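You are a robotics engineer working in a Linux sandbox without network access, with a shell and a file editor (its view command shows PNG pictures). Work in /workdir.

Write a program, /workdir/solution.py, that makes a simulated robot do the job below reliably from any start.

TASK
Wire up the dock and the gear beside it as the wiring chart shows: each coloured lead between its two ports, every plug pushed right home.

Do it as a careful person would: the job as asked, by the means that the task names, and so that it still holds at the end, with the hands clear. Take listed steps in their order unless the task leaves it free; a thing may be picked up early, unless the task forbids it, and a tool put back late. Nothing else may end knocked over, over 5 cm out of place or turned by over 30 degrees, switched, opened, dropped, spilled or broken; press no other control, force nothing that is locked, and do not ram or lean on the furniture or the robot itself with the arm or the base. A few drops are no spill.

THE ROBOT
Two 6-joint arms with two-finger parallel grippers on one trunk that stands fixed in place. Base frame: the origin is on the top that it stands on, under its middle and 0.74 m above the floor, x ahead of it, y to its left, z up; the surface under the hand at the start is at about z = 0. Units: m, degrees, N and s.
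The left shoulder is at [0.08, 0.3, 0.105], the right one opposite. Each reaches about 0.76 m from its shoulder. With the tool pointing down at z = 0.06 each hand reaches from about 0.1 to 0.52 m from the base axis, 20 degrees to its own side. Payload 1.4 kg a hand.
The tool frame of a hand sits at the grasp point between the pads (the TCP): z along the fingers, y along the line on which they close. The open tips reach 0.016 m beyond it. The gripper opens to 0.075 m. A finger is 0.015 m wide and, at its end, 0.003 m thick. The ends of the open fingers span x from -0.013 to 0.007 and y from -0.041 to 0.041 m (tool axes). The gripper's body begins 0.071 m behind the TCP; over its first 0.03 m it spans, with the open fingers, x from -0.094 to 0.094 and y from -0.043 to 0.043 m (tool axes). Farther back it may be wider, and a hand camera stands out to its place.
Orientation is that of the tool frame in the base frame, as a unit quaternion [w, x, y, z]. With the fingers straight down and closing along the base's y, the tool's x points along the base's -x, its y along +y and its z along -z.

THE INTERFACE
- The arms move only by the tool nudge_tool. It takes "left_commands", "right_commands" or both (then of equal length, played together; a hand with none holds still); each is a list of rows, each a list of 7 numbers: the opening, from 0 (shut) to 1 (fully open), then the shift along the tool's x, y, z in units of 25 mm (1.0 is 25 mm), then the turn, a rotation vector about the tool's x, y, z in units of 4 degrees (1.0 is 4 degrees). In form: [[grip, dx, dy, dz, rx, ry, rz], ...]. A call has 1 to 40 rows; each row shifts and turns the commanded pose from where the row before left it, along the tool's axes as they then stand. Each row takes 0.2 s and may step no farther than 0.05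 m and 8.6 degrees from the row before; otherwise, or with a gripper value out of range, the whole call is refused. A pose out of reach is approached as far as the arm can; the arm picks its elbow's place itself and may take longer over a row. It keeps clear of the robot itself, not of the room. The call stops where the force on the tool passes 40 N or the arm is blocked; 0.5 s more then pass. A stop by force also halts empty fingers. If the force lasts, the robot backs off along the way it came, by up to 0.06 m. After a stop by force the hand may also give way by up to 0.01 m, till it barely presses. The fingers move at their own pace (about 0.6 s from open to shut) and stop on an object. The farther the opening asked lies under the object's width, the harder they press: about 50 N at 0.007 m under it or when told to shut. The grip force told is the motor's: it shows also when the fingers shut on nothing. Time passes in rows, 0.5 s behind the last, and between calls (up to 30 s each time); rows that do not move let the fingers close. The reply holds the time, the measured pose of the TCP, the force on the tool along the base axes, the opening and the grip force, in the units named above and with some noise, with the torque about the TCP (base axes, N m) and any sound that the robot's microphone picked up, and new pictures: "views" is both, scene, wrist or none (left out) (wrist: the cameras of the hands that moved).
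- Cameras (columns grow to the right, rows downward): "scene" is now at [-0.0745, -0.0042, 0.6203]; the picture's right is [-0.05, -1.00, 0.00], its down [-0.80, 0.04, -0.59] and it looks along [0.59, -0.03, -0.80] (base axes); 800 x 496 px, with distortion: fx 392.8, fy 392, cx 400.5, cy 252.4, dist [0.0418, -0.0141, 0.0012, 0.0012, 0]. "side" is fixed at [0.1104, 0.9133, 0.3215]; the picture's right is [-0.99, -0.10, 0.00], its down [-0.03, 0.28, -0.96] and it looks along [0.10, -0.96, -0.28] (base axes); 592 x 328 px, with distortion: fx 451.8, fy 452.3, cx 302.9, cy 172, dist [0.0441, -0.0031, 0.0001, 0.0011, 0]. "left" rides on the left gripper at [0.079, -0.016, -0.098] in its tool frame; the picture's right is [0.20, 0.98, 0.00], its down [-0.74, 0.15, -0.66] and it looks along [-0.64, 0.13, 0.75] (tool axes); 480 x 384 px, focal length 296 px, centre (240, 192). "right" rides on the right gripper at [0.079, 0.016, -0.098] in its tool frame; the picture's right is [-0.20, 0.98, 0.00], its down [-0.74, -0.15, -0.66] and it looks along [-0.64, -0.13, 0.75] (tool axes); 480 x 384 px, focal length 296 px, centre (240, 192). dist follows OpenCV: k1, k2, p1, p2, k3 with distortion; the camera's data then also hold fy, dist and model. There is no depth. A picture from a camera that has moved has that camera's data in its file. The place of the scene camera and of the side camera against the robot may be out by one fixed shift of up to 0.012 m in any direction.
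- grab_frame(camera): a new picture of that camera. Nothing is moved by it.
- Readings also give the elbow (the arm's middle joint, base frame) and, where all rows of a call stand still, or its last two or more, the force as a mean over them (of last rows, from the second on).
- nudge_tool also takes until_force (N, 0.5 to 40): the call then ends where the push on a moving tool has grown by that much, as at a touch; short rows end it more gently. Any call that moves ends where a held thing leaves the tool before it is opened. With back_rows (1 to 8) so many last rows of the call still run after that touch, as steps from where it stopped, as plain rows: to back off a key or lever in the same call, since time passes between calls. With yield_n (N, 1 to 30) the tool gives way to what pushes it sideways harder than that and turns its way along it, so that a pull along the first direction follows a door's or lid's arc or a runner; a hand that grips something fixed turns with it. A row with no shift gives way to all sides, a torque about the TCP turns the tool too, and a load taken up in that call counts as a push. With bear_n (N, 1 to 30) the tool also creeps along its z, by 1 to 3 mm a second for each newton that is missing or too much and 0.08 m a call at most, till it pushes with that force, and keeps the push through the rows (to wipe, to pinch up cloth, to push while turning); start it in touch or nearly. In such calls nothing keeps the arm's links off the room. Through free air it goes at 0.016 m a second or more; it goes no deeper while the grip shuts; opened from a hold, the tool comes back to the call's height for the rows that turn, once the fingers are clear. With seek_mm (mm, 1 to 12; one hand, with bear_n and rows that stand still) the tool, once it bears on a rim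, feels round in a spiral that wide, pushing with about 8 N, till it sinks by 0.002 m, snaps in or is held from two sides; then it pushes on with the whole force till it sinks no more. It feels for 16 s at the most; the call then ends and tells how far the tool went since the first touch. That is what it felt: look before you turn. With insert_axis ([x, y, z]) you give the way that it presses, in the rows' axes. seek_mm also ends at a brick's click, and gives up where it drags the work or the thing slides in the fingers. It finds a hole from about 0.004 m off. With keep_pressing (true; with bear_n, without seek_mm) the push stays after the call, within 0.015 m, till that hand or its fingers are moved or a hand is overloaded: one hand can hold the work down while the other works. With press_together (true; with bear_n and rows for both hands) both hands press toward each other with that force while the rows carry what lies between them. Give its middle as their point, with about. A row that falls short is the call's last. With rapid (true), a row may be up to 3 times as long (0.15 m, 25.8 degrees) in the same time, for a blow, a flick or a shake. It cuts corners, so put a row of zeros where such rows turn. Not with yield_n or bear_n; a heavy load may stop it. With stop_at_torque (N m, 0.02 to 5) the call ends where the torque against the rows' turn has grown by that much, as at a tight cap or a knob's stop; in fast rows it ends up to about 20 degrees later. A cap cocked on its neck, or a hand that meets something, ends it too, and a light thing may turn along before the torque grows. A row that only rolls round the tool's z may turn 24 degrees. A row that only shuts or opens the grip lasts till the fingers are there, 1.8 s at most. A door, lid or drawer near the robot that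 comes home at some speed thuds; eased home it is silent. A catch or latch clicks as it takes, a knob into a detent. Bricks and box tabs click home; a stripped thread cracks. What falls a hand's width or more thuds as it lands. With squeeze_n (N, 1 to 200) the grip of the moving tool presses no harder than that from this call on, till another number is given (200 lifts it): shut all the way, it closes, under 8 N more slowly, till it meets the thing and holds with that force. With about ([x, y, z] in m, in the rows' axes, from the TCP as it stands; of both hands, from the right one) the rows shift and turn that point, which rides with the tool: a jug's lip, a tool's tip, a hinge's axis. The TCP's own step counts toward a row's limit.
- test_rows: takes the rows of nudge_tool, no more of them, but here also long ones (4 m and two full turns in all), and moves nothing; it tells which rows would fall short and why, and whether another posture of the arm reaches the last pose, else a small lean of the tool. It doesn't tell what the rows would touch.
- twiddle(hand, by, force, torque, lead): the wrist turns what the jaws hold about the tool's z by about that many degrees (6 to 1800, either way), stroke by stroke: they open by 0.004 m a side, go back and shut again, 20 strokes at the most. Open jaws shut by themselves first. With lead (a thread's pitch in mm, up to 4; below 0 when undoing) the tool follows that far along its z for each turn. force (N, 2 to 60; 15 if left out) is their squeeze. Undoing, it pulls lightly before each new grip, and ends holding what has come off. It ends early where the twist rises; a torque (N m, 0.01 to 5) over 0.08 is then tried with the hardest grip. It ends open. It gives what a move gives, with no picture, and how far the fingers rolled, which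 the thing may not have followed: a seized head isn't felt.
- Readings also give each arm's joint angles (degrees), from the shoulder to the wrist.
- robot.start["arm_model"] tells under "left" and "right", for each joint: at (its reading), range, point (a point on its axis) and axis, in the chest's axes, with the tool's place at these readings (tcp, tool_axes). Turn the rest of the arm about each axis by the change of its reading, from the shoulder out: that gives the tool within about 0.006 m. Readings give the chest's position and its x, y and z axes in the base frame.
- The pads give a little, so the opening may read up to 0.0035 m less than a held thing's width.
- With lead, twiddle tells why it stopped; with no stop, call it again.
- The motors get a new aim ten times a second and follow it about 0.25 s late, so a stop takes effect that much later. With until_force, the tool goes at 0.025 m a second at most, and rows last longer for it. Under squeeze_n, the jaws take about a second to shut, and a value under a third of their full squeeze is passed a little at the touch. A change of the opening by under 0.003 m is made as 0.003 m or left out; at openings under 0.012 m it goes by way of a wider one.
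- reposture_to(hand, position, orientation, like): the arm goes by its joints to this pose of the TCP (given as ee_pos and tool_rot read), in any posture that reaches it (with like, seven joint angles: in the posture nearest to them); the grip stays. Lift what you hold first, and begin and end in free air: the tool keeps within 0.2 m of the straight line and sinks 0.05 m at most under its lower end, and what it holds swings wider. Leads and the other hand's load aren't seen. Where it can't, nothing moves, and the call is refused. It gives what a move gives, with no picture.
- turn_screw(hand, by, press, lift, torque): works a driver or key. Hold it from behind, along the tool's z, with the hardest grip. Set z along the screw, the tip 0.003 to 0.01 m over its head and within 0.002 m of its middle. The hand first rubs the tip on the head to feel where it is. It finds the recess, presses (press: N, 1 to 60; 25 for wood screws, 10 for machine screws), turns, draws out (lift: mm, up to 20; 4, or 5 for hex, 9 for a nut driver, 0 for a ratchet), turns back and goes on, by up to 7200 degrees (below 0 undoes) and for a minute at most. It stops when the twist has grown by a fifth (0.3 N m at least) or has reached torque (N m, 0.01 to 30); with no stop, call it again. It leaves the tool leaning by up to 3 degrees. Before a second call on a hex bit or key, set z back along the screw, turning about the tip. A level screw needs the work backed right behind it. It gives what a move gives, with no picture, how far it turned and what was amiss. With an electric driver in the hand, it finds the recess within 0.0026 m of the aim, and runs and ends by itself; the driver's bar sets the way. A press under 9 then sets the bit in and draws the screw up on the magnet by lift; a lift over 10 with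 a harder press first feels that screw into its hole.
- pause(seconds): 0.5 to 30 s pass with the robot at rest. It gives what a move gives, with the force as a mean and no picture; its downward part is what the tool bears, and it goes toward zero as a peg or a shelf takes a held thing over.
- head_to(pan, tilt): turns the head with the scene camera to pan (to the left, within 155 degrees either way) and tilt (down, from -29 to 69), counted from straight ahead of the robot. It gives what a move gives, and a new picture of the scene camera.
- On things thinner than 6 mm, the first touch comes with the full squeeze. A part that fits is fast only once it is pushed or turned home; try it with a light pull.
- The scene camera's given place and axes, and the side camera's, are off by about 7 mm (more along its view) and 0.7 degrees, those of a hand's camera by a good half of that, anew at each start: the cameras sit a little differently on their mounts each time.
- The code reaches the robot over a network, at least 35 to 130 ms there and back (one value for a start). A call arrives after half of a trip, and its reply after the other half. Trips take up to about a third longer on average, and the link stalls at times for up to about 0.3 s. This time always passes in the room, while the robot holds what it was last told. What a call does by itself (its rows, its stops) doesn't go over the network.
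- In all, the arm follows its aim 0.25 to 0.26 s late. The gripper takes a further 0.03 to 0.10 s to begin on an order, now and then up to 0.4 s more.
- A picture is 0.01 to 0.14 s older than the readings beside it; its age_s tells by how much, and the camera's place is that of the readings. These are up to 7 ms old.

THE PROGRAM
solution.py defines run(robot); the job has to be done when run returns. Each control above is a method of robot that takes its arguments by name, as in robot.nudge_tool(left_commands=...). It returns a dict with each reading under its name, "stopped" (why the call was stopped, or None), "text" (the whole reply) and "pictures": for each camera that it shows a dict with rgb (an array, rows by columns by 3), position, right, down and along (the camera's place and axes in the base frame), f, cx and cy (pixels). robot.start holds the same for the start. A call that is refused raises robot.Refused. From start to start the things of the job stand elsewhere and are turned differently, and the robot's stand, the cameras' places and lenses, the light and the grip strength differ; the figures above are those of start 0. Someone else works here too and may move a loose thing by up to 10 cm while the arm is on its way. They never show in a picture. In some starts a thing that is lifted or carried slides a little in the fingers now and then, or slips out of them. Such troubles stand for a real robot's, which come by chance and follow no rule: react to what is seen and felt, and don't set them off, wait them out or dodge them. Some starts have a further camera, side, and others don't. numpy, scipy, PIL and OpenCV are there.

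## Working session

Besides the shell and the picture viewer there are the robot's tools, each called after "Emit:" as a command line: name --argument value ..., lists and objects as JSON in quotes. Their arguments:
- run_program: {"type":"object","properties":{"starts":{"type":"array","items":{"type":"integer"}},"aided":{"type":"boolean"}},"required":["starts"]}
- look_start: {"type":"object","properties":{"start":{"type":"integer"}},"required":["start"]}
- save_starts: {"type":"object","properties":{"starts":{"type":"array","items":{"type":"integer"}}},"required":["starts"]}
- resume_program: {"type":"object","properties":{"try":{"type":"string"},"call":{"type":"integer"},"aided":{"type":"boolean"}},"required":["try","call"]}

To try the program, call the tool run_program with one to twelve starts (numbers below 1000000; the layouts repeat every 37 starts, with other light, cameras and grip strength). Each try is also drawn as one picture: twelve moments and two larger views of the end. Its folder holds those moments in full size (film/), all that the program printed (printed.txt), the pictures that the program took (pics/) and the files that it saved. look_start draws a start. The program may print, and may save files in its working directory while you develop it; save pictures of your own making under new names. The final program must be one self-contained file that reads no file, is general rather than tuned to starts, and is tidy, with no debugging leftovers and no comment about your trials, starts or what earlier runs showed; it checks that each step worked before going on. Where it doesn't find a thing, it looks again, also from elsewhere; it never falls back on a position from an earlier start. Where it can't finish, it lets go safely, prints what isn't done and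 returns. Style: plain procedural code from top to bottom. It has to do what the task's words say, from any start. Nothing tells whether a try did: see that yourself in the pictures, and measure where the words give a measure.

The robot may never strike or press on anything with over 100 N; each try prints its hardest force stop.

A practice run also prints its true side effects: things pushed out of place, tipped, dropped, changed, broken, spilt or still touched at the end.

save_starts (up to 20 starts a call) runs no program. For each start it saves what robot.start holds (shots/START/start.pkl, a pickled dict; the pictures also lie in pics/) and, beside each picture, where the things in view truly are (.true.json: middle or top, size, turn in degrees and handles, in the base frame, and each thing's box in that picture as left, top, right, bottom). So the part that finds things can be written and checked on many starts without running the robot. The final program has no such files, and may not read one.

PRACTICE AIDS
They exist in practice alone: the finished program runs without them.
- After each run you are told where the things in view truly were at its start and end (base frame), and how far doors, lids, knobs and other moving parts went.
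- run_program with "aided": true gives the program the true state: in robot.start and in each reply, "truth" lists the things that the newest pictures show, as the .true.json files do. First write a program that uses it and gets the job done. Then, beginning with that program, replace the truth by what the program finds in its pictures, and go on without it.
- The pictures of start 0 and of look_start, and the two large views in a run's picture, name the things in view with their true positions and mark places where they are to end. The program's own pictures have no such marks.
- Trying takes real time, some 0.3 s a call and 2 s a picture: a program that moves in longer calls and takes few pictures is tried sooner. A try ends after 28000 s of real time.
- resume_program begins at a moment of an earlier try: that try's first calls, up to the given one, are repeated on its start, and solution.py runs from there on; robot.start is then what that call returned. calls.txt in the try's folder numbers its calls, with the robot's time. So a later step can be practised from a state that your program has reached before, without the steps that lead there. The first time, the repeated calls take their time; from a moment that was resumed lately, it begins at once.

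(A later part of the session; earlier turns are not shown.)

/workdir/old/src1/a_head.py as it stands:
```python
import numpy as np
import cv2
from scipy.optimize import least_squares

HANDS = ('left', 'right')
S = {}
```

```bash
cd /workdir; ls; ls src dev; wc -l src/*.py; cat mk
```

```text
dev
mk
old
pics
runs
shots
solution.py
src
start0
v
dev:
ba.pkl
ba.py
base.py
cal1.py
cal2.py
cal3.pkl
cal3.py
cal4.py
cal5.py
cal6.pkl
cal6.py
cal7.py
chart2.py
det1.py
exp.py
fing.pkl
fing.py
fing2.py
geo.py
kin.py
mont.py
ov1.py
park.py
pf1.py
pf2.py
plan1.py
reach.py
rl.py
rowloc.py
rows.pkl
sc1.py
sc2.py
sc3.py
sc4.py
st.py
stiff.py
stiff2.py
wm.py

src:
a_head.py
b_geom.py
c_arm.py
d_row.py
d_scene.py
e_cal.py
f_room.py
g_finger.py
h_plug.py
i_move.py
j_find.py
k_ready.py
l_plan.py
m_take.py
n_insert.py
o_run.py
t1.py
t2.py
x_dbg.py
y_trace.py
    9 src/a_head.py
   82 src/b_geom.py
   62 src/c_arm.py
  129 src/d_row.py
   31 src/d_scene.py
   58 src/e_cal.py
   89 src/f_room.py
   43 src/g_finger.py
  101 src/h_plug.py
  116 src/i_move.py
  159 src/j_find.py
  118 src/k_ready.py
   73 src/l_plan.py
  155 src/m_take.py
  112 src/n_insert.py
   72 src/o_run.py
   10 src/t1.py
    5 src/t2.py
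   34 src/x_dbg.py
   30 src/y_trace.py
 1488 total
#!/bin/bash
cd /workdir/src; cat [a-w]_*.py x_dbg.py y_trace.py $1 > ../solution.py
```

```bash
cd /workdir; cat src/a_head.py src/b_geom.py src/c_arm.py src/i_move.py
```

```text
from itertools import islice

import numpy as np
import cv2
from scipy.optimize import least_squares, linear_sum_assignment
from scipy.spatial.distance import cdist

HANDS = ('left', 'right')
S = {}


# ---------------------------------------------------------------- geometry

def rot(v):
    return cv2.Rodrigues(np.array(v, float))[0]


def turn_of(R):
    """Rotation vector of a rotation matrix."""
    v = np.array([R[2, 1] - R[1, 2], R[0, 2] - R[2, 0], R[1, 0] - R[0, 1]]) / 2
    s, c = np.linalg.norm(v), (np.trace(R) - 1) / 2
    return v * np.arctan2(s, c) / s if s > 1e-7 else cv2.Rodrigues(np.ascontiguousarray(R))[0].ravel()


def frame(p=(0, 0, 0), R=np.eye(3)):
    T = np.eye(4)
    T[:3, :3], T[:3, 3] = R, p
    return T


def inv(T):
    return frame(-T[:3, :3].T @ T[:3, 3], T[:3, :3].T)


def apply(T, points):
    return np.asarray(points) @ T[:3, :3].T + T[:3, 3]


def moved(T, x):
    """T shifted by x[:3] and turned about its own origin by x[3:], both in the outer frame."""
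    return frame(T[:3, 3] + x[:3], rot(x[3:6]) @ T[:3, :3])


def shifted(T, dx=0., dy=0., dz=0.):
    return frame(T[:3, 3] + [dx, dy, dz], T[:3, :3])


def gap(A, B):
    """The shift and turn that take A to B."""
    return np.r_[B[:3, 3] - A[:3, 3], turn_of(B[:3, :3] @ A[:3, :3].T)]


def about(axis, degrees):
    return rot(np.eye(3)[axis] * np.radians(degrees))


def tool_rot(yaw, tilt):
    """Fingers down, leaning forward by tilt, with forward turned to the heading yaw."""
    return about(2, yaw) @ about(1, -tilt) @ np.diag([-1., 1, -1])


def heading(v):
    return np.degrees(np.arctan2(v[1], v[0]))


def wrap(degrees):
    return (degrees + 180) % 360 - 180


def pose_read(reply, hand):
    w, *v = reply[hand + '_tool_rot']
    n = np.linalg.norm(v)
    return frame(reply[hand + '_ee_pos'], rot(np.array(v) / max(n, 1e-9) * 2 * np.arctan2(n, w)))


def camera_read(pic):
    u, _, v = np.linalg.svd(np.array([pic['right'], pic['down'], pic['along']], float).T)
    return frame(pic['position'], u @ v)


def project(pic, C, points):
    c = (np.reshape(points, (-1, 3)) - C[:3, 3]) @ C[:3, :3]
    n = c[:, :2] / np.maximum(c[:, 2:], 1e-3)
    if 'dist' in pic:
        k1, k2, p1, p2, k3 = pic['dist']
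        n = np.clip(n, -1.6, 1.6)
        x, y = n.T
        r = x * x + y * y
        n = np.c_[x * k + 2 * p1 * x * y + p2 * (r + 2 * x * x), y * k + p1 * (r + 2 * y * y) + 2 * p2 * x * y]
    return n * [pic['f'], pic.get('fy', pic['f'])] + [pic['cx'] - .5, pic['cy'] - .5]


# ---------------------------------------------------------------- the arms' model
# The world frame stands on the desk under the dock's USB 2 port: x into the devices, y to the left.
# S['told'] holds each arm as the robot describes it, in the base frame; S['arm'] holds it as calibrated, in the world frame.

JOINTS = [0, 1, 3, 4, 5, 6]


def load_arm(start, hand):
    m = start['arm_model'][hand]
    chest = frame(start['chest position'], np.array(start['chest axes'], float).T)
    axes = np.array(m['axis'], float)[JOINTS] @ chest[:3, :3].T
    u, _, v = np.linalg.svd(np.array(m['tool_axes'], float).T)
    return dict(at=np.radians(m['at'])[JOINTS], range=np.radians(m['range'])[JOINTS], axes=axes / np.linalg.norm(axes, axis=1)[:, None],
                points=apply(chest, np.array(m['point'], float)[JOINTS]), tool=chest @ frame(m['tcp'], u @ v))


def forward(arm, q):
    """The tool's pose, the joints' axes and a point on each."""
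    R, p, axes, points = np.eye(3), np.zeros(3), np.empty((6, 3)), np.empty((6, 3))
    for i, angle in enumerate(q - arm['at']):
        axes[i], points[i] = R @ arm['axes'][i], R @ arm['points'][i] + p
        R = R @ rot(arm['axes'][i] * angle)
        p = points[i] - R @ arm['points'][i]
    return frame(p, R) @ arm['tool'], axes, points


def jacobian(axes, points, at):
    a, r = axes.T, (at - points).T
    return np.r_[a[[1, 2, 0]] * r[[2, 0, 1]] - a[[2, 0, 1]] * r[[1, 2, 0]], a]


def tool_at(hand, q):
    return forward(S['arm'][hand], q)[0]


def joints_for(hand, T, q=None, margin=4.):
    """The joint readings that put the tool at T, or None where the arm can't reach it."""
    arm = S['arm'][hand]
    if q is None:
        bearing = heading(T[:3, 3] - .16 * T[:3, 2] - .04 * T[:3, 0] - arm['points'][0])
        side = 1 if hand == 'left' else -1
        q = np.radians([-side * bearing, 30, 80, 60, 90, side * wrap(heading(T[:3, 1]) - bearing - 90)])
    for _ in range(20):
        at, axes, points = forward(arm, q)
        miss = gap(at, T)
        if np.abs(miss).max() < 2e-5:
            low, high = arm['range'].T + np.radians([[margin], [-margin]])
            return q if np.all((q > low) & (q < high)) else None
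        J = jacobian(axes, points, at[:3, 3])
        step = np.linalg.solve(J.T @ J + 1e-5 * np.eye(6), J.T @ miss)
        q = q + step / max(1, np.abs(step).max() / .5)
    return None


def joints_read(reply, hand):
    """The joint readings, refined by the finer reading of the tool's pose."""
    q, weight = np.radians(reply[hand + '_joint angles'])[JOINTS], np.array([5, 5, 5, 1, 1, 1])
    at, axes, points = forward(S['told'][hand], q)
    J = jacobian(axes, points, at[:3, 3]) * weight[:, None]
    return q + np.linalg.solve(J.T @ J + 1e-3 * np.eye(6), J.T @ (gap(at, pose_read(reply, hand)) * weight))


# ---------------------------------------------------------------- moving
# S['q'] holds the joints as they read, S['aim'] the joints as they were last commanded.

STIFFNESS = np.array([250., 400., 300., 13., 9., 9.])  # N m per radian
GIVE = .0001  # how far the arm bends, unseen by its motors, in m per N
OPEN = .075


def note(reply):
    S['reply'] = reply
    S['pic'].update(reply['pictures'])
    S['heard'] += [line for line in reply['text'].split('\n') if line.startswith('heard')]
    for hand in HANDS:
        S['q'][hand] = joints_read(reply, hand)
    return reply


def tool(hand):
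    return tool_at(hand, S['q'][hand])


def opening(hand):
    return S['reply'][hand + '_width']


def force(hand):
    return S['base'][:3, :3] @ S['reply'][hand + '_contact_force']


def row_between(A, B, grip):
    d = inv(A) @ B
    return [float(v) for v in (grip, *d[:3, 3] / .025, *np.degrees(turn_of(d[:3, :3])) / 4)]


def follow(hand, joints, width=None, step=.04, hold=0, look=False, **options):
    """Moves through these joint readings, evenly in the joints from one to the next; true if nothing stopped it."""
    grip = S['grip'][hand] = S['grip'][hand] if width is None else min(1., width / OPEN)
    q, rows = S['aim'][hand], []
    for goal in joints:
        count, excess = 0, 2
        while excess > 1:
            count = int(count * excess) + 1
            poses = [forward(S['told'][hand], q + (goal - q) * s)[0] for s in np.linspace(0, 1, count + 1)]
            part = [row_between(A, B, grip) for A, B in zip(poses, poses[1:])]
            excess = max(max(np.linalg.norm(r[1:4]) * .025 / step, np.linalg.norm(r[4:]) * 4 / 8) for r in part)
        rows, q = rows + part, goal
    rows += [[float(grip), 0, 0, 0, 0, 0, 0]] * max(hold, 2 * look)
    S['aim'][hand] = q
    while rows:
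        part, rows = rows[:40], rows[40:]
        reply = note(S['robot'].nudge_tool(**{hand + '_commands': part}, views='wrist' if look and not rows else 'none', **options))
        if reply['stopped'] or 'out of reach' in reply['text']:
            S['aim'][hand] = S['q'][hand]
            return False
    return True


def line_joints(hand, A, B, q):
    """Joint readings along the straight way from A to B, or None if a part of it is out of reach."""
    d, joints = gap(A, B), []
    count = int(max(np.linalg.norm(d[:3]) / .035, np.linalg.norm(d[3:]) / .13)) + 1
    for s in np.linspace(0, 1, count + 1)[1:]:
        q = joints_for(hand, moved(A, d * s), q, 0)
        if q is None:
            return None
        joints.append(q)
    return joints


def slide(hand, T, **options):
    """Moves the tool straight to T."""
    joints = line_joints(hand, tool_at(hand, S['aim'][hand]), T, S['aim'][hand])
    return joints is not None and follow(hand, joints, **options)


def creep(hand, T, **options):
    """A short step to T that carries on the last move, and allows for the lag of the joints after that."""
    q = joints_for(hand, T, S['q'][hand], 0)
    return q is not None and follow(hand, [q + np.clip(S['aim'][hand] - S['q'][hand], -.02, .02)], **options)


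def travel(hand, q, width=None, **options):
    """Goes to the joints q on a way that is clear."""
    way = None if q is None else find_way(hand, S['aim'][hand], q, max(opening(hand), width or 0))
    return way is not None and follow(hand, way, width, **options)


def anchor(hand):
    """Repeats the commanded pose as an absolute order, so that it is known exactly."""
    T = forward(S['told'][hand], S['aim'][hand])[0]
    v = turn_of(T[:3, :3])
    angle = np.linalg.norm(v)
    try:
        note(S['robot'].reposture_to(hand=hand, position=T[:3, 3].tolist(), like=np.degrees(np.insert(S['aim'][hand], 2, 0)).tolist(),
                                     orientation=np.r_[np.cos(angle / 2), v / angle * np.sin(angle / 2)].tolist()))
    except S['robot'].Refused:
        pass


def begin(robot):
    start = robot.start
    S.update(robot=robot, base=np.eye(4), home={}, load={}, heard=[], arm={}, cal={}, mount={}, tips={}, pic={}, q={}, grip=dict.fromkeys(HANDS, 1.))
    S['told'] = {hand: load_arm(start, hand) for hand in HANDS}
    S['told mount'] = {hand: inv(pose_read(start, hand)) @ camera_read(start['pictures'][hand]) for hand in HANDS}
    S['fixes'], S['touches'] = ({hand: [] for hand in HANDS} for _ in range(2))
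    S['tip sightings'] = {hand: ([], []) for hand in HANDS}
    note(start)
    S['aim'] = dict(S['q'])


def place_row(row):
    S['base'] = inv(frame([row[0], row[1], 0], rot([0, 0, row[2]])))
    for hand in HANDS:
        use_calibration(hand, np.zeros(len(CAL_SPREAD)))
```

```bash
cd /workdir; cat src/n_insert.py src/o_run.py src/l_plan.py
```

```text
# ---------------------------------------------------------------- plugging in
# S['skew'] takes the hand's pose as its joints read to its pose as its camera last saw it against the fronts.

def correct_by_sight(hand):
    """Renews the skew from the hand's newest picture; true if the fronts were found in it."""
    fix = locate_camera(S['pic'][hand], S['skew'] @ camera(hand), .006, (.002, .008), 2)
    if fix:
        S['skew'] = fix['C'] @ inv(camera(hand))
    return fix is not None


def measure_load(hand, colour):
    """Finds the plug between the fingers in the hand's newest picture; true if it is seen well."""
    P, hidden = tool(hand) @ S['load'][hand], finger_mask(hand, True)
    tries = [fit_plug(S['pic'][hand], camera(hand), colour, P, (.003, .001, .003, .02, .08, .03), hidden, first=[0, 0, z, 0, 0, 0]) for z in (0, .004, -.004)]
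    fit = min(filter(None, tries), key=lambda fit: fit['miss'], default=None)
    if fit is None or fit['miss'] > .3:
        return False
    S['load'][hand] = inv(tool(hand)) @ fit['P']
    return True


def tip_place(hand, port):
    """Where the end of the held plug is, counted from the middle of the port's mouth."""
    return apply(inv(port_pose(port)) @ S['skew'] @ tool(hand) @ S['load'][hand], [PLUGS[PORTS[port][2]][3], 0, 0])


def aim_tip(hand, port, place, push=0., **options):
    """Orders the end of the held plug to this place, with a push into the port on top of it."""
    tip = PLUGS[PORTS[port][2]][3]
    P = inv(S['skew']) @ port_pose(port, place[0] - tip, place[1], place[2])
    q = joints_for(hand, P @ inv(S['load'][hand]), S['q'][hand], 0)
    if q is None:
        return False
    lever = jacobian(*forward(S['arm'][hand], q)[1:], apply(P, [tip, 0, 0]))[0]
    return follow(hand, [q + lever * push / STIFFNESS], **options)


def find_hole(hand, port, span):
    """Lands the plug's end above the hole and wipes it down the front in zigzags till it drops in; gives the front's level, or None."""
    aim = np.array([-.007, 0, span + .001])
    aim_tip(hand, port, aim, look=True)
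    correct_by_sight(hand)
    lag = np.array([0, 0, -.0005]) - tip_place(hand, port) * [0, .7, 0]
    aim_tip(hand, port, [-.001, lag[1], span + lag[2]], 3, step=.004, hold=1)
    for _ in range(5):
        before = tip_place(hand, port)
        lag[1:] += .7 * ([0, span] - before[1:])
        aim_tip(hand, port, [before[0], lag[1], span + lag[2]], 7, hold=1)
        if tip_place(hand, port)[0] - before[0] < .0004:
            break
    follow(hand, [], look=True)
    correct_by_sight(hand)
    level, sides = tip_place(hand, port)[0], lag[1] + np.array([.0015, -.0015])
    reach, height = span * .35, tip_place(hand, port)[2]
    for n in range(int(2 * span / .0004) + 6):
        height = max(height - .0004, -span - .0005)
        if not aim_tip(hand, port, [max(level, tip_place(hand, port)[0]), sides[n % 2], height + lag[2]], 7):
            return None
        at = tip_place(hand, port)
        if at[0] - level > .0012:
            return level
        sides[n % 2] = np.clip(sides[n % 2] + .8 * (reach * (-1) ** n - at[1]), -.007, .007)
        lag[2] = np.clip(lag[2] + .4 * (height - at[2]), -.005, .005)
    return None


def push_home(hand, port):
    """Pushes the plug in harder and harder till it snaps, and then eases off; true if it snapped."""
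    across, snapped = tip_place(hand, port)[1:], False
    S['heard'] = []
    for push in (7, 10, 13, 16, 19, 22, 22, 24, 24):
        aim_tip(hand, port, [tip_place(hand, port)[0], *across], push)
        if snapped:
            break
        snapped = any('snap' in sound or 'click' in sound for sound in S['heard'])
    for push in (4, 0):
        aim_tip(hand, port, [tip_place(hand, port)[0] - .002 * (push > 0), *across], push, look=not push)
    correct_by_sight(hand)
    return any('snap' in sound or 'click' in sound for sound in S['heard'])


def plug_in(hand, colour, port):
    """Takes the plug that the hand holds to the port and pushes it home; true if it went in."""
    size = plug_size(colour)
    for span in (.0025, .0035, .0045):
        before = port_pose(port, -.07, 0, .022) @ inv(S['load'][hand])
        views = [frame(before[:3, 3] + [back, 0, 0], tool_rot(yaw, tilt)) for tilt in (22, 30, 38) for yaw, back in ((0, 0), (0, -.02))]
        if not any(travel(hand, reachable(hand, T, size[1], .008), look=True) for T in views) or not fits(opening(hand), size[1]):
            return False
        sight_row(hand)
        if not measure_load(hand, colour) or not can_insert(hand, port, S['load'][hand], size[1], .001):
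            return False
        S['skew'] = np.eye(4)
        slide(hand, port_pose(port, -size[3] - .02, 0, .01) @ inv(S['load'][hand]))
        level = find_hole(hand, port, span)
        if level is not None:
            snapped = push_home(hand, port)
            if snapped or tip_place(hand, port)[0] - level > size[3] - .002:
                return True
        aim_tip(hand, port, [-.025, *tip_place(hand, port)[1:]], step=.008)
    return False


def leave_plug(hand, colour, port):
    """Opens the fingers round a plug that is in, and draws them away."""
    S['load'].pop(hand, None)
    follow(hand, [], plug_size(colour)[1] + .008, hold=3)
    slide(hand, tool(hand) @ frame([0, 0, -.04]), step=.015)
    S['home'][port] = colour


# ---------------------------------------------------------------- the job

def best_hand(plug):
    """The hand that can plug it in directly, or else after a change of grip, or else one that can at least move it."""
    colour, P = plug['colour'], plug['P']

    def effort(hand):
        grips = list(islice(lifting_grips(hand, P, plug_size(colour)), 8))
        ahead = any(T[:3, 1] @ P[:3, 1] > 0 for T, _ in grips) and any(serves(hand, port) for port in free_ports(colour))
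        return (not grips) + (not ahead) + abs(np.linalg.norm((P[:3, 3] - S['arm'][hand]['points'][0])[:2]) - .27)
    return next((plan['hand'] for plan in direct_plans(colour, P)), None) or min(HANDS, key=effort)


def wire(plug, view):
    """Gets one plug into a free port of its lead, after moving it to a handier place if need be; true if it went in."""
    colour, size = plug['colour'], plug_size(plug['colour'])
    for _ in range(4):
        hand = best_hand(plug)
        park(HANDS[hand == 'left'])
        plug = look_closely(hand, plug)
        if plug is None:
            return False
        P, plan = plug['P'], next(direct_plans(colour, plug['P'], [hand]), None)
        steps = None if plan else regrip_plan(hand, plug, view)
        if plan:
            held = take(hand, plan['T'], plan['width'])
        elif steps:
            held, (P, plan) = take_in_two_grips(hand, plug, *steps), steps[2:]
        else:
            P = pass_on(hand, plug, view)
            P = drag_cord(hand, plug) if P is None else P
            plug = plug if P is None else dict(plug, P=P)
            continue
        if not fits(held, size[1]):
            let_go(hand, plan['width'])
            plug = dict(plug, P=P)
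            continue
        S['load'][hand] = inv(plan['T']) @ P
        slide(hand, over(plan['T'], .04))
        if plug_in(hand, colour, plan['port']):
            leave_plug(hand, colour, plan['port'])
            return True
        put_away(hand, colour, view)
        return False
    return False


def choose_plug(view, misses):
    """The plug to do next: leads near the devices first, a lead that is begun before others, and what has failed last."""
    plugs = [plug for colour in COLOURS if free_ports(colour) for plug in find_plugs(view, colour)[:len(free_ports(colour)) + 1]]

    def rank(plug):
        colour, at = plug['colour'], middle(plug['P'])
        failed = sum(.1 + .3 * (np.linalg.norm(place - at) < .025) for other, place in misses if other == colour)
        return failed - at[0] - .3 * (len(free_ports(colour)) == 1) + max(0, .7 - plug['sure']) * 2
    return min(plugs, key=rank, default=None)


def wire_all(rounds=45):
    misses, variant = [], 0
    for _ in range(rounds):
        if len(S['home']) == len(PORTS):
            return
        view = desk_view(variant)
        plug = choose_plug(view, misses)
        if plug and wire(plug, view):
            variant = 0
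        else:
            variant += 1
            misses += [(plug['colour'], middle(plug['P']))] if plug else []


# ---------------------------------------------------------------- planning grips

GRIPS = ((45, .027), (47, .032), (38, .027), (30, .027))  # the tool's tilt, and how far its TCP lies behind the body's front
CORD = (.028, .004, .004, 0)


def reachable(hand, T, width, least=.003):
    """The joints for this pose if the arm is clear of things there, or None."""
    q = joints_for(hand, T)
    return q if q is not None and clearance(hand, q, width, -least - .002, loaded=False) > least else None


def grip_pose(P, width, back, tilt, roll=0., turn=0., above=.0012):
    """The tool's pose around a lying plug, opened to this width, with its lowest fingertip just above the desk."""
    lean = about(2, heading(P[:, 0]) + turn) @ about(0, roll)
    R, tips, axis = lean @ tool_rot(0, tilt), FINGER[0] + [0, width / 2, 0], apply(P, [-back, 0, 0])
    lowest = (np.r_[tips, tips * [1, -1, 1]] @ R[2]).min()
    return frame(axis + lean[:, 2] * (above - lowest - axis[2]) / lean[2, 2], R)


def over(T, height=.03):
    """The pose from which the tool comes down to T, in the plane between its fingers."""
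    up = np.array([0, 0, 1]) - T[2, 1] * T[:3, 1]
    return shifted(T, *up * height)


def can_grip(hand, T, width, least=.003):
    return all(reachable(hand, pose, width, least) is not None for pose in (T, over(T)))


def port_pose(port, x=0., y=0., z=0.):
    return frame([x, PORTS[port][3] + y, PORT_Z + z])


def can_insert(hand, port, load, width, least=.003):
    return all(reachable(hand, port_pose(port, x, 0, z) @ inv(load), width, least) is not None for x, z in ((0, 0), (-.05, .015)))


def serves(hand, port):
    return any(reachable(hand, port_pose(port, -.035, 0, .011) @ frame(R=tool_rot(0, tilt)), .02) is not None for tilt in (47, 32))


def free_ports(colour):
    return [port for port in S['wiring'][colour] if port not in S['home']]


def direct_plans(colour, P, hands=HANDS):
    """The grips with which one hand can take the plug from the desk straight into a port, the nearest hand and port first."""
    size = plug_size(colour)

    def stretch(hand, port):
        shoulder = S['arm'][hand]['points'][0]
        return abs(PORTS[port][3] - shoulder[1]) + .3 * np.linalg.norm(P[:3, 3] - shoulder) + .3 * abs(PORTS[port][3] - P[1, 3])
    for hand, port in sorted([(hand, port) for hand in hands for port in free_ports(colour)], key=lambda pair: stretch(*pair)):
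        for tilt, back in GRIPS:
            width = size[1] + .011
            T = grip_pose(P, width, back, tilt)
            if can_grip(hand, T, width) and can_insert(hand, port, inv(T) @ P, size[1] + .005, .0035):
                yield dict(hand=hand, port=port, T=T, width=width)
                break


def lifting_grips(hand, P, size, above=.0012):
    """The grips from above with which the hand can take a plug or a cord, the plainest first."""
    options = [(abs(roll) + abs(tilt - 5) / 3 + (.011 - spare) * 2000, spare, roll, tilt, turn) for spare in (.011, .007) for turn in (0, 180)
               for roll in (0, 12, -12, 23, -23, 33, -33) for tilt in (5, 25, -20) if abs(roll) < 30 or size[1] < .015]
    for _, spare, roll, tilt, turn in sorted(options):
        width = size[1] * np.cos(np.radians(roll)) + size[2] * abs(np.sin(np.radians(roll))) / 2 + spare
        T = grip_pose(P, width, .014 + .008 * np.sin(np.radians(tilt)) * np.cos(np.radians(turn)), tilt, roll, turn, above)
        if can_grip(hand, T, width, .0015):
            yield T, width
```

```bash
cd /workdir; cat src/d_row.py src/d_scene.py src/e_cal.py src/f_room.py
```

```text
# ---------------------------------------------------------------- the device fronts: lettering and sockets

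FONT = {  # advance and pen strokes of each letter, for a cap height of 10
    'I': (4.0, [[2, 0, 2, 10]]),
    'N': (10.5, [[1.9, 0, 1.9, 10, 2.2, 10, 8.2, 0, 8.6, 0, 8.6, 10]]),
    'U': (10.5, [[1.9, 10, 1.9, 3.6, 2.8, 1.4, 5.2, .7, 7.6, 1.4, 8.5, 3.6, 8.5, 10]]),
    'S': (9.7, [[7.8, 7.8, 6.9, 9, 4.8, 9.3, 2.6, 8.8, 1.9, 7.3, 2.9, 5.8, 6.9, 4.5, 8.1, 2.9, 7.3, 1.2, 4.8, .7, 2.4, 1.2, 1.5, 2.4]]),
    'B': (10.5, [[2, 5.2, 6.5, 5.2, 8.3, 4.4, 8.8, 2.9, 8.2, 1.4, 6.3, .8, 2, .8, 2, 9.2, 6, 9.2, 7.6, 8.7, 8.1, 7.4, 7.6, 6, 6, 5.2]]),
    'A': (10.5, [[1.4, 0, 5.2, 10, 9.1, 0], [2.7, 3.3, 7.8, 3.3]]),
    'D': (10.5, [[2, .8, 2, 9.2, 5, 9.2, 7.5, 8.3, 8.8, 6, 8.8, 4, 7.5, 1.7, 5, .8, 2, .8]]),
    'O': (11.3, [[5.6, .7, 3.1, 1.5, 1.7, 3.8, 1.7, 6.2, 3.1, 8.5, 5.6, 9.3, 8.2, 8.5, 9.6, 6.2, 9.6, 3.8, 8.2, 1.5, 5.6, .7]]),
    'L': (8.9, [[2, 10, 2, .8, 7.6, .8]]),
    'C': (10.5, [[8.8, 7.5, 7.7, 8.8, 5.6, 9.3, 3.2, 8.6, 1.7, 6.2, 1.7, 3.8, 3.2, 1.4, 5.6, .7, 7.8, 1.3, 9, 2.8]]),
    'V': (9.7, [[1.2, 10, 4.8, 0, 8.5, 10]]),
    '1': (8.1, [[1.7, 7.8, 4.4, 9.5, 4.4, .7], [1.7, .7, 7, .7]]),
    '2': (8.1, [[1.6, 7.6, 2.4, 9, 4.1, 9.3, 5.8, 8.8, 6.4, 7.2, 5.5, 5.4, 2.6, 3, 1.4, .8, 6.8, .8]]),
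    '9': (8.1, [[6.4, 6, 5.4, 4.5, 3.8, 4.1, 2.1, 4.8, 1.5, 6.7, 2.2, 8.7, 3.9, 9.3, 5.8, 8.5, 6.6, 5.2, 5.8, 1.6, 3.9, .7, 1.9, 1.7]]),
    ' ': (4.0, [])}
DEVICES = {  # left edge, right edge, height, depth, shade
    'speaker': (.3675, .2925, .13, .08, 50), 'label maker': (.2625, .1575, .095, .085, 190), 'dock': (.1275, -.1275, .061, .08, 90),
    'drive': (-.159, -.205, .1, .09, 50), 'router': (-.235, -.355, .061, .08, 190), 'power unit': (-.385, -.49, .065, .08, 50)}
PORTS = [  # device, label, kind, place along the row, cap height of the label
    ('speaker', 'IN', 'audio', .330, .0099), ('label maker', 'USB', 'usb', .210, .0094), ('dock', 'AUDIO', 'audio', .100, .00836),
    ('dock', 'USB 1', 'usb', .050, .0091), ('dock', 'USB 2', 'usb', 0., .0091), ('dock', 'LAN', 'lan', -.050, .0097),
    ('dock', 'DC', 'dc', -.100, .0094), ('drive', 'USB', 'usb', -.1822, .0094), ('router', 'LAN', 'lan', -.2673, .0097),
    ('router', 'DC', 'dc', -.3233, .0094), ('power unit', '19 V', 'dc', -.4115, .0095), ('power unit', '12 V', 'dc', -.4635, .0095)]
PORT_Z, LABEL_Z, FACE_X = .030, .05115, .0007
HOLE = {'audio': (.0044, .0044), 'usb': (.0128, .0054), 'lan': (.0126, .009), 'dc': (.0064, .0064)}
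RES = .0004


def make_marks():
    """A place and a picture for each letter and each socket of the fronts."""
    marks, k = [], 8 / RES
    for n, (device, text, kind, y, cap) in enumerate(PORTS):
        shade, s = DEVICES[device][4], cap / 10
        edges = np.cumsum([0] + [FONT[c][0] for c in text])
        left = y + .0002 + s * edges[-1] / 2
        sheet = np.zeros((int(.02 * k), int(.06 * k)), np.uint8)
        for c, e in zip(text, edges):
            for line in FONT[c][1]:
                points = np.reshape(line, (-1, 2)) + [e, -5]
                cv2.polylines(sheet, [np.int32(points * [s * k, -s * k] + [.006 * k, .01 * k])], False, 255, int(1.85 * s * k))
        sheet[:int((.01 - 5.1 * s) * k)] = sheet[int((.01 + 5.1 * s) * k):] = 0
        sheet = cv2.resize(sheet, None, fx=1 / 8, fy=1 / 8, interpolation=cv2.INTER_AREA).astype(np.float32)
        sheet = cv2.GaussianBlur(sheet, (0, 0), .9) * (1 if shade < 128 else -1)
        for c, e in zip(text, edges):
            if c != ' ':
                a = round((.006 + (e - .6) * s) / RES) - 3 * (c == 'I')
                b = round((.006 + (e + FONT[c][0] + .6) * s) / RES) + 3 * (c == 'I')
                marks.append((np.array([FACE_X, left + .006 - (a + b) / 2 * RES, LABEL_Z]), sheet[7:43, a:b], n))
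        w, h = HOLE[kind]
        W, H = 2 * int((w / 2 + .003) / RES), 2 * int((h / 2 + .003) / RES)
        gy, gx = (np.mgrid[:H * 8, :W * 8] + .5 - np.array([H * 4, W * 4])[:, None, None]) / k
        out = np.hypot(gx, gy) - w / 2 if w == h else np.maximum(abs(gx) - w / 2, abs(gy) - h / 2)
        patch = np.where(out < 0, 42, np.where(out < .0006, 150, shade)).astype(np.float32)
        patch = cv2.GaussianBlur(cv2.resize(patch, (W, H), interpolation=cv2.INTER_AREA), (0, 0), .9)
        marks.append((np.array([0, y, PORT_Z]), patch, n))
    return marks


MARKS = make_marks()


def front_view(pic, image, C, at, w, h):
    """The plane of the fronts around the point at, as seen square on."""
    K = np.array([[pic['f'], 0, pic['cx'] - .5], [0, pic['f'], pic['cy'] - .5], [0, 0, 1]])
    H = K @ C[:3, :3].T @ np.c_[[0, -RES, 0], [0, 0, -RES], at + [0, RES * (w - 1) / 2, RES * (h - 1) / 2] - C[:3, 3]]
    return cv2.warpPerspective(image, H, (w, h), flags=cv2.INTER_CUBIC | cv2.WARP_INVERSE_MAP, borderMode=cv2.BORDER_REPLICATE)


def peak_offset(three):
    return (three[0] - three[2]) / (2 * (three[0] - 2 * three[1] + three[2]) - 1e-9)


def match_marks(pic, gray, C, reach, peaks, least):
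    """Rows of: number of the mark, its place, the place where it seems to be, and the score of the match."""
    found, m, edge = [], int(reach / RES), 6 - reach * 1000
    for i, (at, patch, _) in enumerate(MARKS):
        u, v = project(pic, C, at)[0]
        if not (edge < u < gray.shape[1] - edge and edge < v < gray.shape[0] - edge) or np.linalg.norm(at - C[:3, 3]) > .33:
            continue
        score = cv2.matchTemplate(front_view(pic, gray, C, at, patch.shape[1] + 2 * m, patch.shape[0] + 2 * m), patch, cv2.TM_CCOEFF_NORMED)
        top = (score == cv2.dilate(score, np.ones((7, 7)))) & (score > least)
        top[[0, -1]] = top[:, [0, -1]] = False
        for r, c in sorted(zip(*np.nonzero(top)), key=lambda rc: -score[rc])[:peaks]:
            dy, dz = c + peak_offset(score[r, c - 1:c + 2]) - m, r + peak_offset(score[r - 1:r + 2, c]) - m
            found.append((i, *at, *(at - [0, dy * RES, dz * RES]), score[r, c]))
    return np.reshape(found, (-1, 8))


def agreeing(found):
    """The matches that one shift, turn and small change of scale explains best."""
    a, b = found[:, 2] + 1j * found[:, 3], found[:, 5] + 1j * found[:, 6]
    i, j = np.nonzero(np.triu(abs(a[:, None] - a) > .008))
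    scale = (b[i] - b[j]) / (a[i] - a[j])
    i, scale = i[abs(scale - 1) < .16], scale[abs(scale - 1) < .16]
    if not len(i):
        return found[:0]
    near = abs(b[i, None] + scale[:, None] * (a - a[i, None]) - b) < .001 + .03 * abs(a - a[i, None])
    return found[near[np.argmax((near * (found[:, 7] - .45)).sum(1))]]


def locate_camera(pic, C0, reach, spread, fewest):
    """The camera's pose from the marks in its picture, with its information matrix; None if too few are seen."""
    gray = cv2.cvtColor(pic['rgb'], cv2.COLOR_RGB2GRAY).astype(np.float32)
    found = agreeing(match_marks(pic, gray, C0, reach, 4, .55))
    C, x = C0, np.zeros(6)
    for noise, next_reach in ((1., .004), (.25, .002), (.25, .0016), (.25, 0)):
        if len(found) < fewest:
            return None
        points, seen = found[:, 1:4], project(pic, C, found[:, 4:7])
        weight = (found[:, 7:] - .5) / .4 / noise

        def misses(x):
            e = (project(pic, moved(C0, x), points) - seen) * weight
            n = np.linalg.norm(e, axis=1, keepdims=True) + 1e-9
            return np.r_[(e * np.sqrt(4 * np.log1p(n ** 2 / 4)) / n).ravel(), x / np.repeat(spread, 3)]
        fit = least_squares(misses, x, x_scale=[.001] * 3 + [.01] * 3)
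        x = fit.x
        C = moved(C0, x)
        if next_reach:
            found = match_marks(pic, gray, C, next_reach, 1, .72)
    good = np.linalg.norm(project(pic, C, points) - seen, axis=1) < 1
    if good.sum() < fewest:
        return None
    return dict(C=C, info=fit.jac[:-6].T @ fit.jac[:-6], marks=found[good, 0].astype(int))


def sample(image, pixels):
    u, v = np.int32(np.clip(pixels + .5, 0, [image.shape[1] - 1, image.shape[0] - 1])).T
    return image[v, u]


def find_row(pic):
    """Where the row of devices stands in the base frame (x, y, heading), and how well the scene picture agrees."""
    points, expected = [], []
    for left, right, height, depth, shade in DEVICES.values():
        for y in np.linspace(right + .007, left - .007, int((left - right) / .014) + 1):
            points += [(0, y, .01), (0, y, height - .01), (.012, y, height), (depth - .02, y, height), (-.01, y, 0), (-.025, y, 0)]
            expected += [(0, shade)] * 4 + [(100, 90)] * 2
        for y in (left + .014, right - .014):
            points += [(0, y, 0), (.012, y, 0)]
            expected += [(70, 70)] * 2
    points, expected, C = np.array(points), np.array(expected) - np.mean(expected, 0), camera_read(pic)
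    rgb = pic['rgb'].astype(np.float32)
    best, sharp = np.array([.5, .08, 0]), np.dstack([np.clip(300 * (1 - rgb[..., 2] / (rgb[..., 0] + 15)) - 50, 0, 100), rgb[..., 2]])
    for blur, steps, counts in ((3, (.012, .014, .04), (13, 32, 8)), (1.5, (.004, .004, .012), (5, 5, 5)), (1, (.0015, .0015, .004), (4, 4, 4))):
        features = cv2.GaussianBlur(sharp, (0, 0), blur)
        xs, ys, turns = (b + s * np.arange(-n, n + 1) for b, s, n in zip(best, steps, counts))
        places, top = np.array([(x, y, 0) for x in xs for y in ys]), -1
        for turn in turns:
            seen = sample(features, project(pic, C, places[:, None] + points @ rot([0, 0, turn]).T)).reshape(len(places), -1, 2)
            seen = seen - seen.mean(1, keepdims=True)
            score = ((seen * expected).sum(1) / (np.linalg.norm(seen, axis=1) + 1) / np.linalg.norm(expected, axis=0)).mean(1)
            if score.max() > top:
                top, best = score.max(), np.r_[places[score.argmax(), :2], turn]
    return best, top


# ---------------------------------------------------------------- calibration of the hands
# Each hand has these errors: its base (6), its joints (6), its gripper's place (3) and its camera's mount (6).

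CAL_SPREAD = np.r_[.02, .02, .004, .01, .012, .04, .02, .02, .02, .04, .04, .05, [.003] * 6, [.007] * 3]


def use_calibration(hand, cal):
    told, W = S['told'][hand], moved(S['base'], cal[:6])
    S['cal'][hand], S['mount'][hand] = cal, S['told mount'][hand] @ moved(np.eye(4), cal[15:])
    S['arm'][hand] = dict(at=told['at'] - cal[6:12], range=told['range'], axes=told['axes'] @ W[:3, :3].T,
                          points=apply(W, told['points']), tool=W @ told['tool'] @ frame(cal[12:15]))


def camera(hand):
    return tool_at(hand, S['q'][hand]) @ S['mount'][hand]


def point_slopes(hand, q, place):
    """The pose of a frame that rides on the tool, and how it changes with the errors."""
    T, axes, points = forward(S['arm'][hand], q)
    P, J = T @ place, np.zeros((6, len(CAL_SPREAD)))
    J[:3, :3], J[:3, 12:15] = np.eye(3), T[:3, :3]
    J[:, 3:6] = jacobian(np.eye(3), np.tile(S['base'][:3, 3] + S['cal'][hand][:3], (3, 1)), P[:3, 3])
    J[:, 6:12] = jacobian(axes, points, P[:3, 3])
    return P, J


def calibrate(hand):
    """Fits the hand's errors to all its sightings of the fronts and of its fingertips, and to its touches of the desk."""
    for _ in range(3):
        cal, terms = S['cal'][hand], []
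        for q, seen, info in S['fixes'][hand]:
            C, J = point_slopes(hand, q, S['mount'][hand])
            J[:3, 15:18] = J[3:, 18:] = C[:3, :3]
            miss = gap(C, seen)
            terms.append((J, miss, info / max(1, miss @ info @ miss / 20)))
        for q, tip, height in S['touches'][hand]:
            P, J = point_slopes(hand, q, frame(tip))
            terms.append((J[2:3], [height - P[2, 3]], np.eye(1) / .0004 ** 2))
        if hand in S['tips']:
            pic, tips, seen = S['tips'][hand]
            shown = np.array([project(pic, S['mount'][hand] @ moved(np.eye(4), d), tips).ravel() for d in np.eye(7, 6) * 1e-5])
            terms.append((np.c_[np.zeros((4, 15)), (shown[:6] - shown[6]).T / 1e-5], seen.ravel() - shown[6], np.eye(4) / .4 ** 2))
        H = np.diag(CAL_SPREAD ** -2.) + sum(J.T @ info @ J for J, _, info in terms)
        g = -cal / CAL_SPREAD ** 2 + sum(J.T @ info @ miss for J, miss, info in terms)
        use_calibration(hand, cal + np.linalg.solve(H, g))


def sight_row(hand, reach=.006, spread=(.002, .01), fewest=3):
    """Finds the fronts in the hand's newest picture, and adds that sighting to the calibration."""
    fix = locate_camera(S['pic'][hand], camera(hand), reach, spread, fewest)
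    if fix:
        slack = np.diag(np.repeat([.0007, .004], 3) ** 2)
        S['fixes'][hand].append((S['q'][hand], fix['C'], np.linalg.inv(np.linalg.inv(fix['info'] + 1e-3 * np.eye(6)) + slack)))
        calibrate(hand)
    return fix


# ---------------------------------------------------------------- keeping clear of things

WALL_Y = -.65
BOXES = np.array([[0, right, -1, depth, left, height] for left, right, height, depth, _ in DEVICES.values()] + [
    [.05, -.36, -1, .09, -.23, .17],  # the router's aerials
    [.09, -.29, -1, 1, .19, .25], [.15, -.29, -1, 1, .19, .6],  # the chart on its stand
    [.24, -2, -1, 1, 2, 2], [-2, -2, -1, 2, WALL_Y, 2]])
FINGER = np.array([  # three cross-sections of a finger from its tip up, in tool axes, y from its pad outward
    [[6.7, 0, 16], [6.7, 2.9, 16], [-5.5, 0, 16], [-5.5, 2.5, 16]],
    [[6.7, .9, -11], [6.7, 7.8, -11], [-28.6, .9, -10], [-28.6, 4, -10]],
    [[6.7, 3.3, -51], [6.7, 24.3, -51], [-82, 3.3, -41.5], [-82, 15, -41.5]]]) / 1000
FINGER_POINTS = np.r_[np.linspace(FINGER[0], FINGER[1], 5).reshape(-1, 3), np.linspace(FINGER[1], FINGER[2], 8)[1:].reshape(-1, 3),
                      [[-.094, 0, -.043], [-.094, .02, -.043], [-.094, .02, -.06], [-.045, .033, -.052], [.007, .033, -.052]]]
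PALM = np.array([[x, y, -.073, .012] for x in (-.082, -.043, -.004) for y in (-.036, 0, .036)] + [[-.043, 0, z, .038] for z in (-.105, -.14, -.175)])


def arm_balls(hand, q, width, loaded=True):
    """Points on the fingers, then balls that cover a held plug, the rest of the hand and the arm down to its shoulder."""
    T, axes, points = forward(S['arm'][hand], q)
    lens, fingers = S['mount'][hand], FINGER_POINTS + [0, width / 2, 0]
    cube = lens[:3, 3] - .012 * lens[:3, 2]
    rise = np.cross(points[3] - points[2], axes[2]) * .23
    load = apply(S['load'][hand], [[.008, 0, 0], [-.006, 0, 0]]) if loaded and hand in S['load'] else np.zeros((0, 3))
    centres = np.r_[apply(T, np.r_[fingers, fingers * [1, -1, 1], load, [cube, cube * [.5, .5, 1] - [0, 0, .008]], PALM[:, :3]]),
                    [points[4] + .028 * axes[4], points[3]], np.linspace(points[3], points[2] + rise, 5)[1:], np.linspace(points[2], points[1], 4)]
    return centres, np.r_[np.zeros(2 * len(fingers)), [.007] * len(load), .014, .008, PALM[:, 3], [.055] * 2, [.06] * 8]


def fixed_balls():
    """Balls that cover the head's pole and both arms' feet."""
    centres = np.r_[np.linspace([0, 0, .03], [-.11, 0, .58], 9), [[.06, y, z] for y in (-.3, .3) for z in (.03, .1)]]
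    return apply(S['base'], centres), np.r_[[.065] * 2, [.04] * 7, [.055] * 4]


def robot_balls(hand):
    """Balls that cover the other arm and the robot's fixed parts."""
    other = HANDS[hand == 'left']
    (centres, radii), (fixed, sizes) = arm_balls(other, S['q'][other], .075), fixed_balls()
    keep = (radii > 0) | (np.arange(len(radii)) % 5 == 0)
    return np.r_[centres[keep], fixed], np.r_[radii[keep] + .02, sizes]


def clearance(hand, q, width, floor=0., others=None, loaded=True):
    """How far the arm is from the devices, the room, the plugs that are in, the rest of the robot, and the given floor."""
    centres, radii = arm_balls(hand, q, width, loaded)
    plugged = [[-.045, PORTS[n][3] - .009, -1, 0, PORTS[n][3] + .009, .038] for n in S['home']]
    boxes = np.r_[BOXES, np.reshape(plugged, (-1, 6))]
    out = np.maximum(boxes[:, :3] - centres[:, None], centres[:, None] - boxes[:, 3:])
    room = (np.linalg.norm(np.maximum(out, 0), axis=2) + np.minimum(out.max(2), 0)).min(1)
    room = np.minimum(room, np.minimum(centres[:, 2] - floor, centres[:, 0] - S['base'][0, 3] + .21))
    balls, sizes = robot_balls(hand) if others is None else others
    body = (cdist(centres[:-4], np.r_[balls, centres[-3:]]) - np.r_[sizes, radii[-3:] - .015]).min(1)
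    return min((room - radii).min(), (body - radii[:-4])[:-2].min())


def way_clearance(hand, a, b, width, floor, least):
    """True if the arm keeps the least clearance on its way from the joints a to b."""
    others, count = robot_balls(hand), int(np.abs(b - a) @ [.5, .5, .4, .2, .2, .1] / .015) + 2
    shares = sorted(np.linspace(0, 1, count)[1:], key=lambda s: s * 4.7 % 1)
    return all(clearance(hand, a + (b - a) * s, width, floor, others) > least for s in shares)


def find_way(hand, a, b, width):
    """Joint readings that lead from a to b with the fingers above the leads, or None."""
    floor = .012
    least = min(.012, clearance(hand, a, width, floor) - .002, clearance(hand, b, width, floor) - .002)

    def raised(q, back, up):
        return joints_for(hand, shifted(tool_at(hand, q), -back, 0, up), q, 0)

    def ways():
        yield [b]
        lifts = ((0, .03), (.04, .02), (.04, .06), (0, .1), (.08, .12))
        for lift in lifts:
            yield [raised((a + b) / 2, *lift), b]
            yield [raised(a, *lift), raised(b, *lift), b]
            yield [raised(a, *lift), raised((a + b) / 2, lift[0] * 2, lift[1] * 1.5), raised(b, *lift), b]
        for share in () if hand in S['load'] else (.5, .2, .8, 0, 1):
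            for lean in (0, -20, 15):
                middle = np.r_[a[0] + (b[0] - a[0]) * share, np.radians([lean, 95 - .75 * lean, 80, 90, 0])]
                yield [middle, b]
                for lift in lifts[1:4]:
                    yield [raised(a, *lift), middle, raised(b, *lift), b]
    for way in ways():
        if all(q is not None for q in way) and all(way_clearance(hand, p, q, width, floor, least) for p, q in zip([a] + way, way)):
            return way
    return None
```

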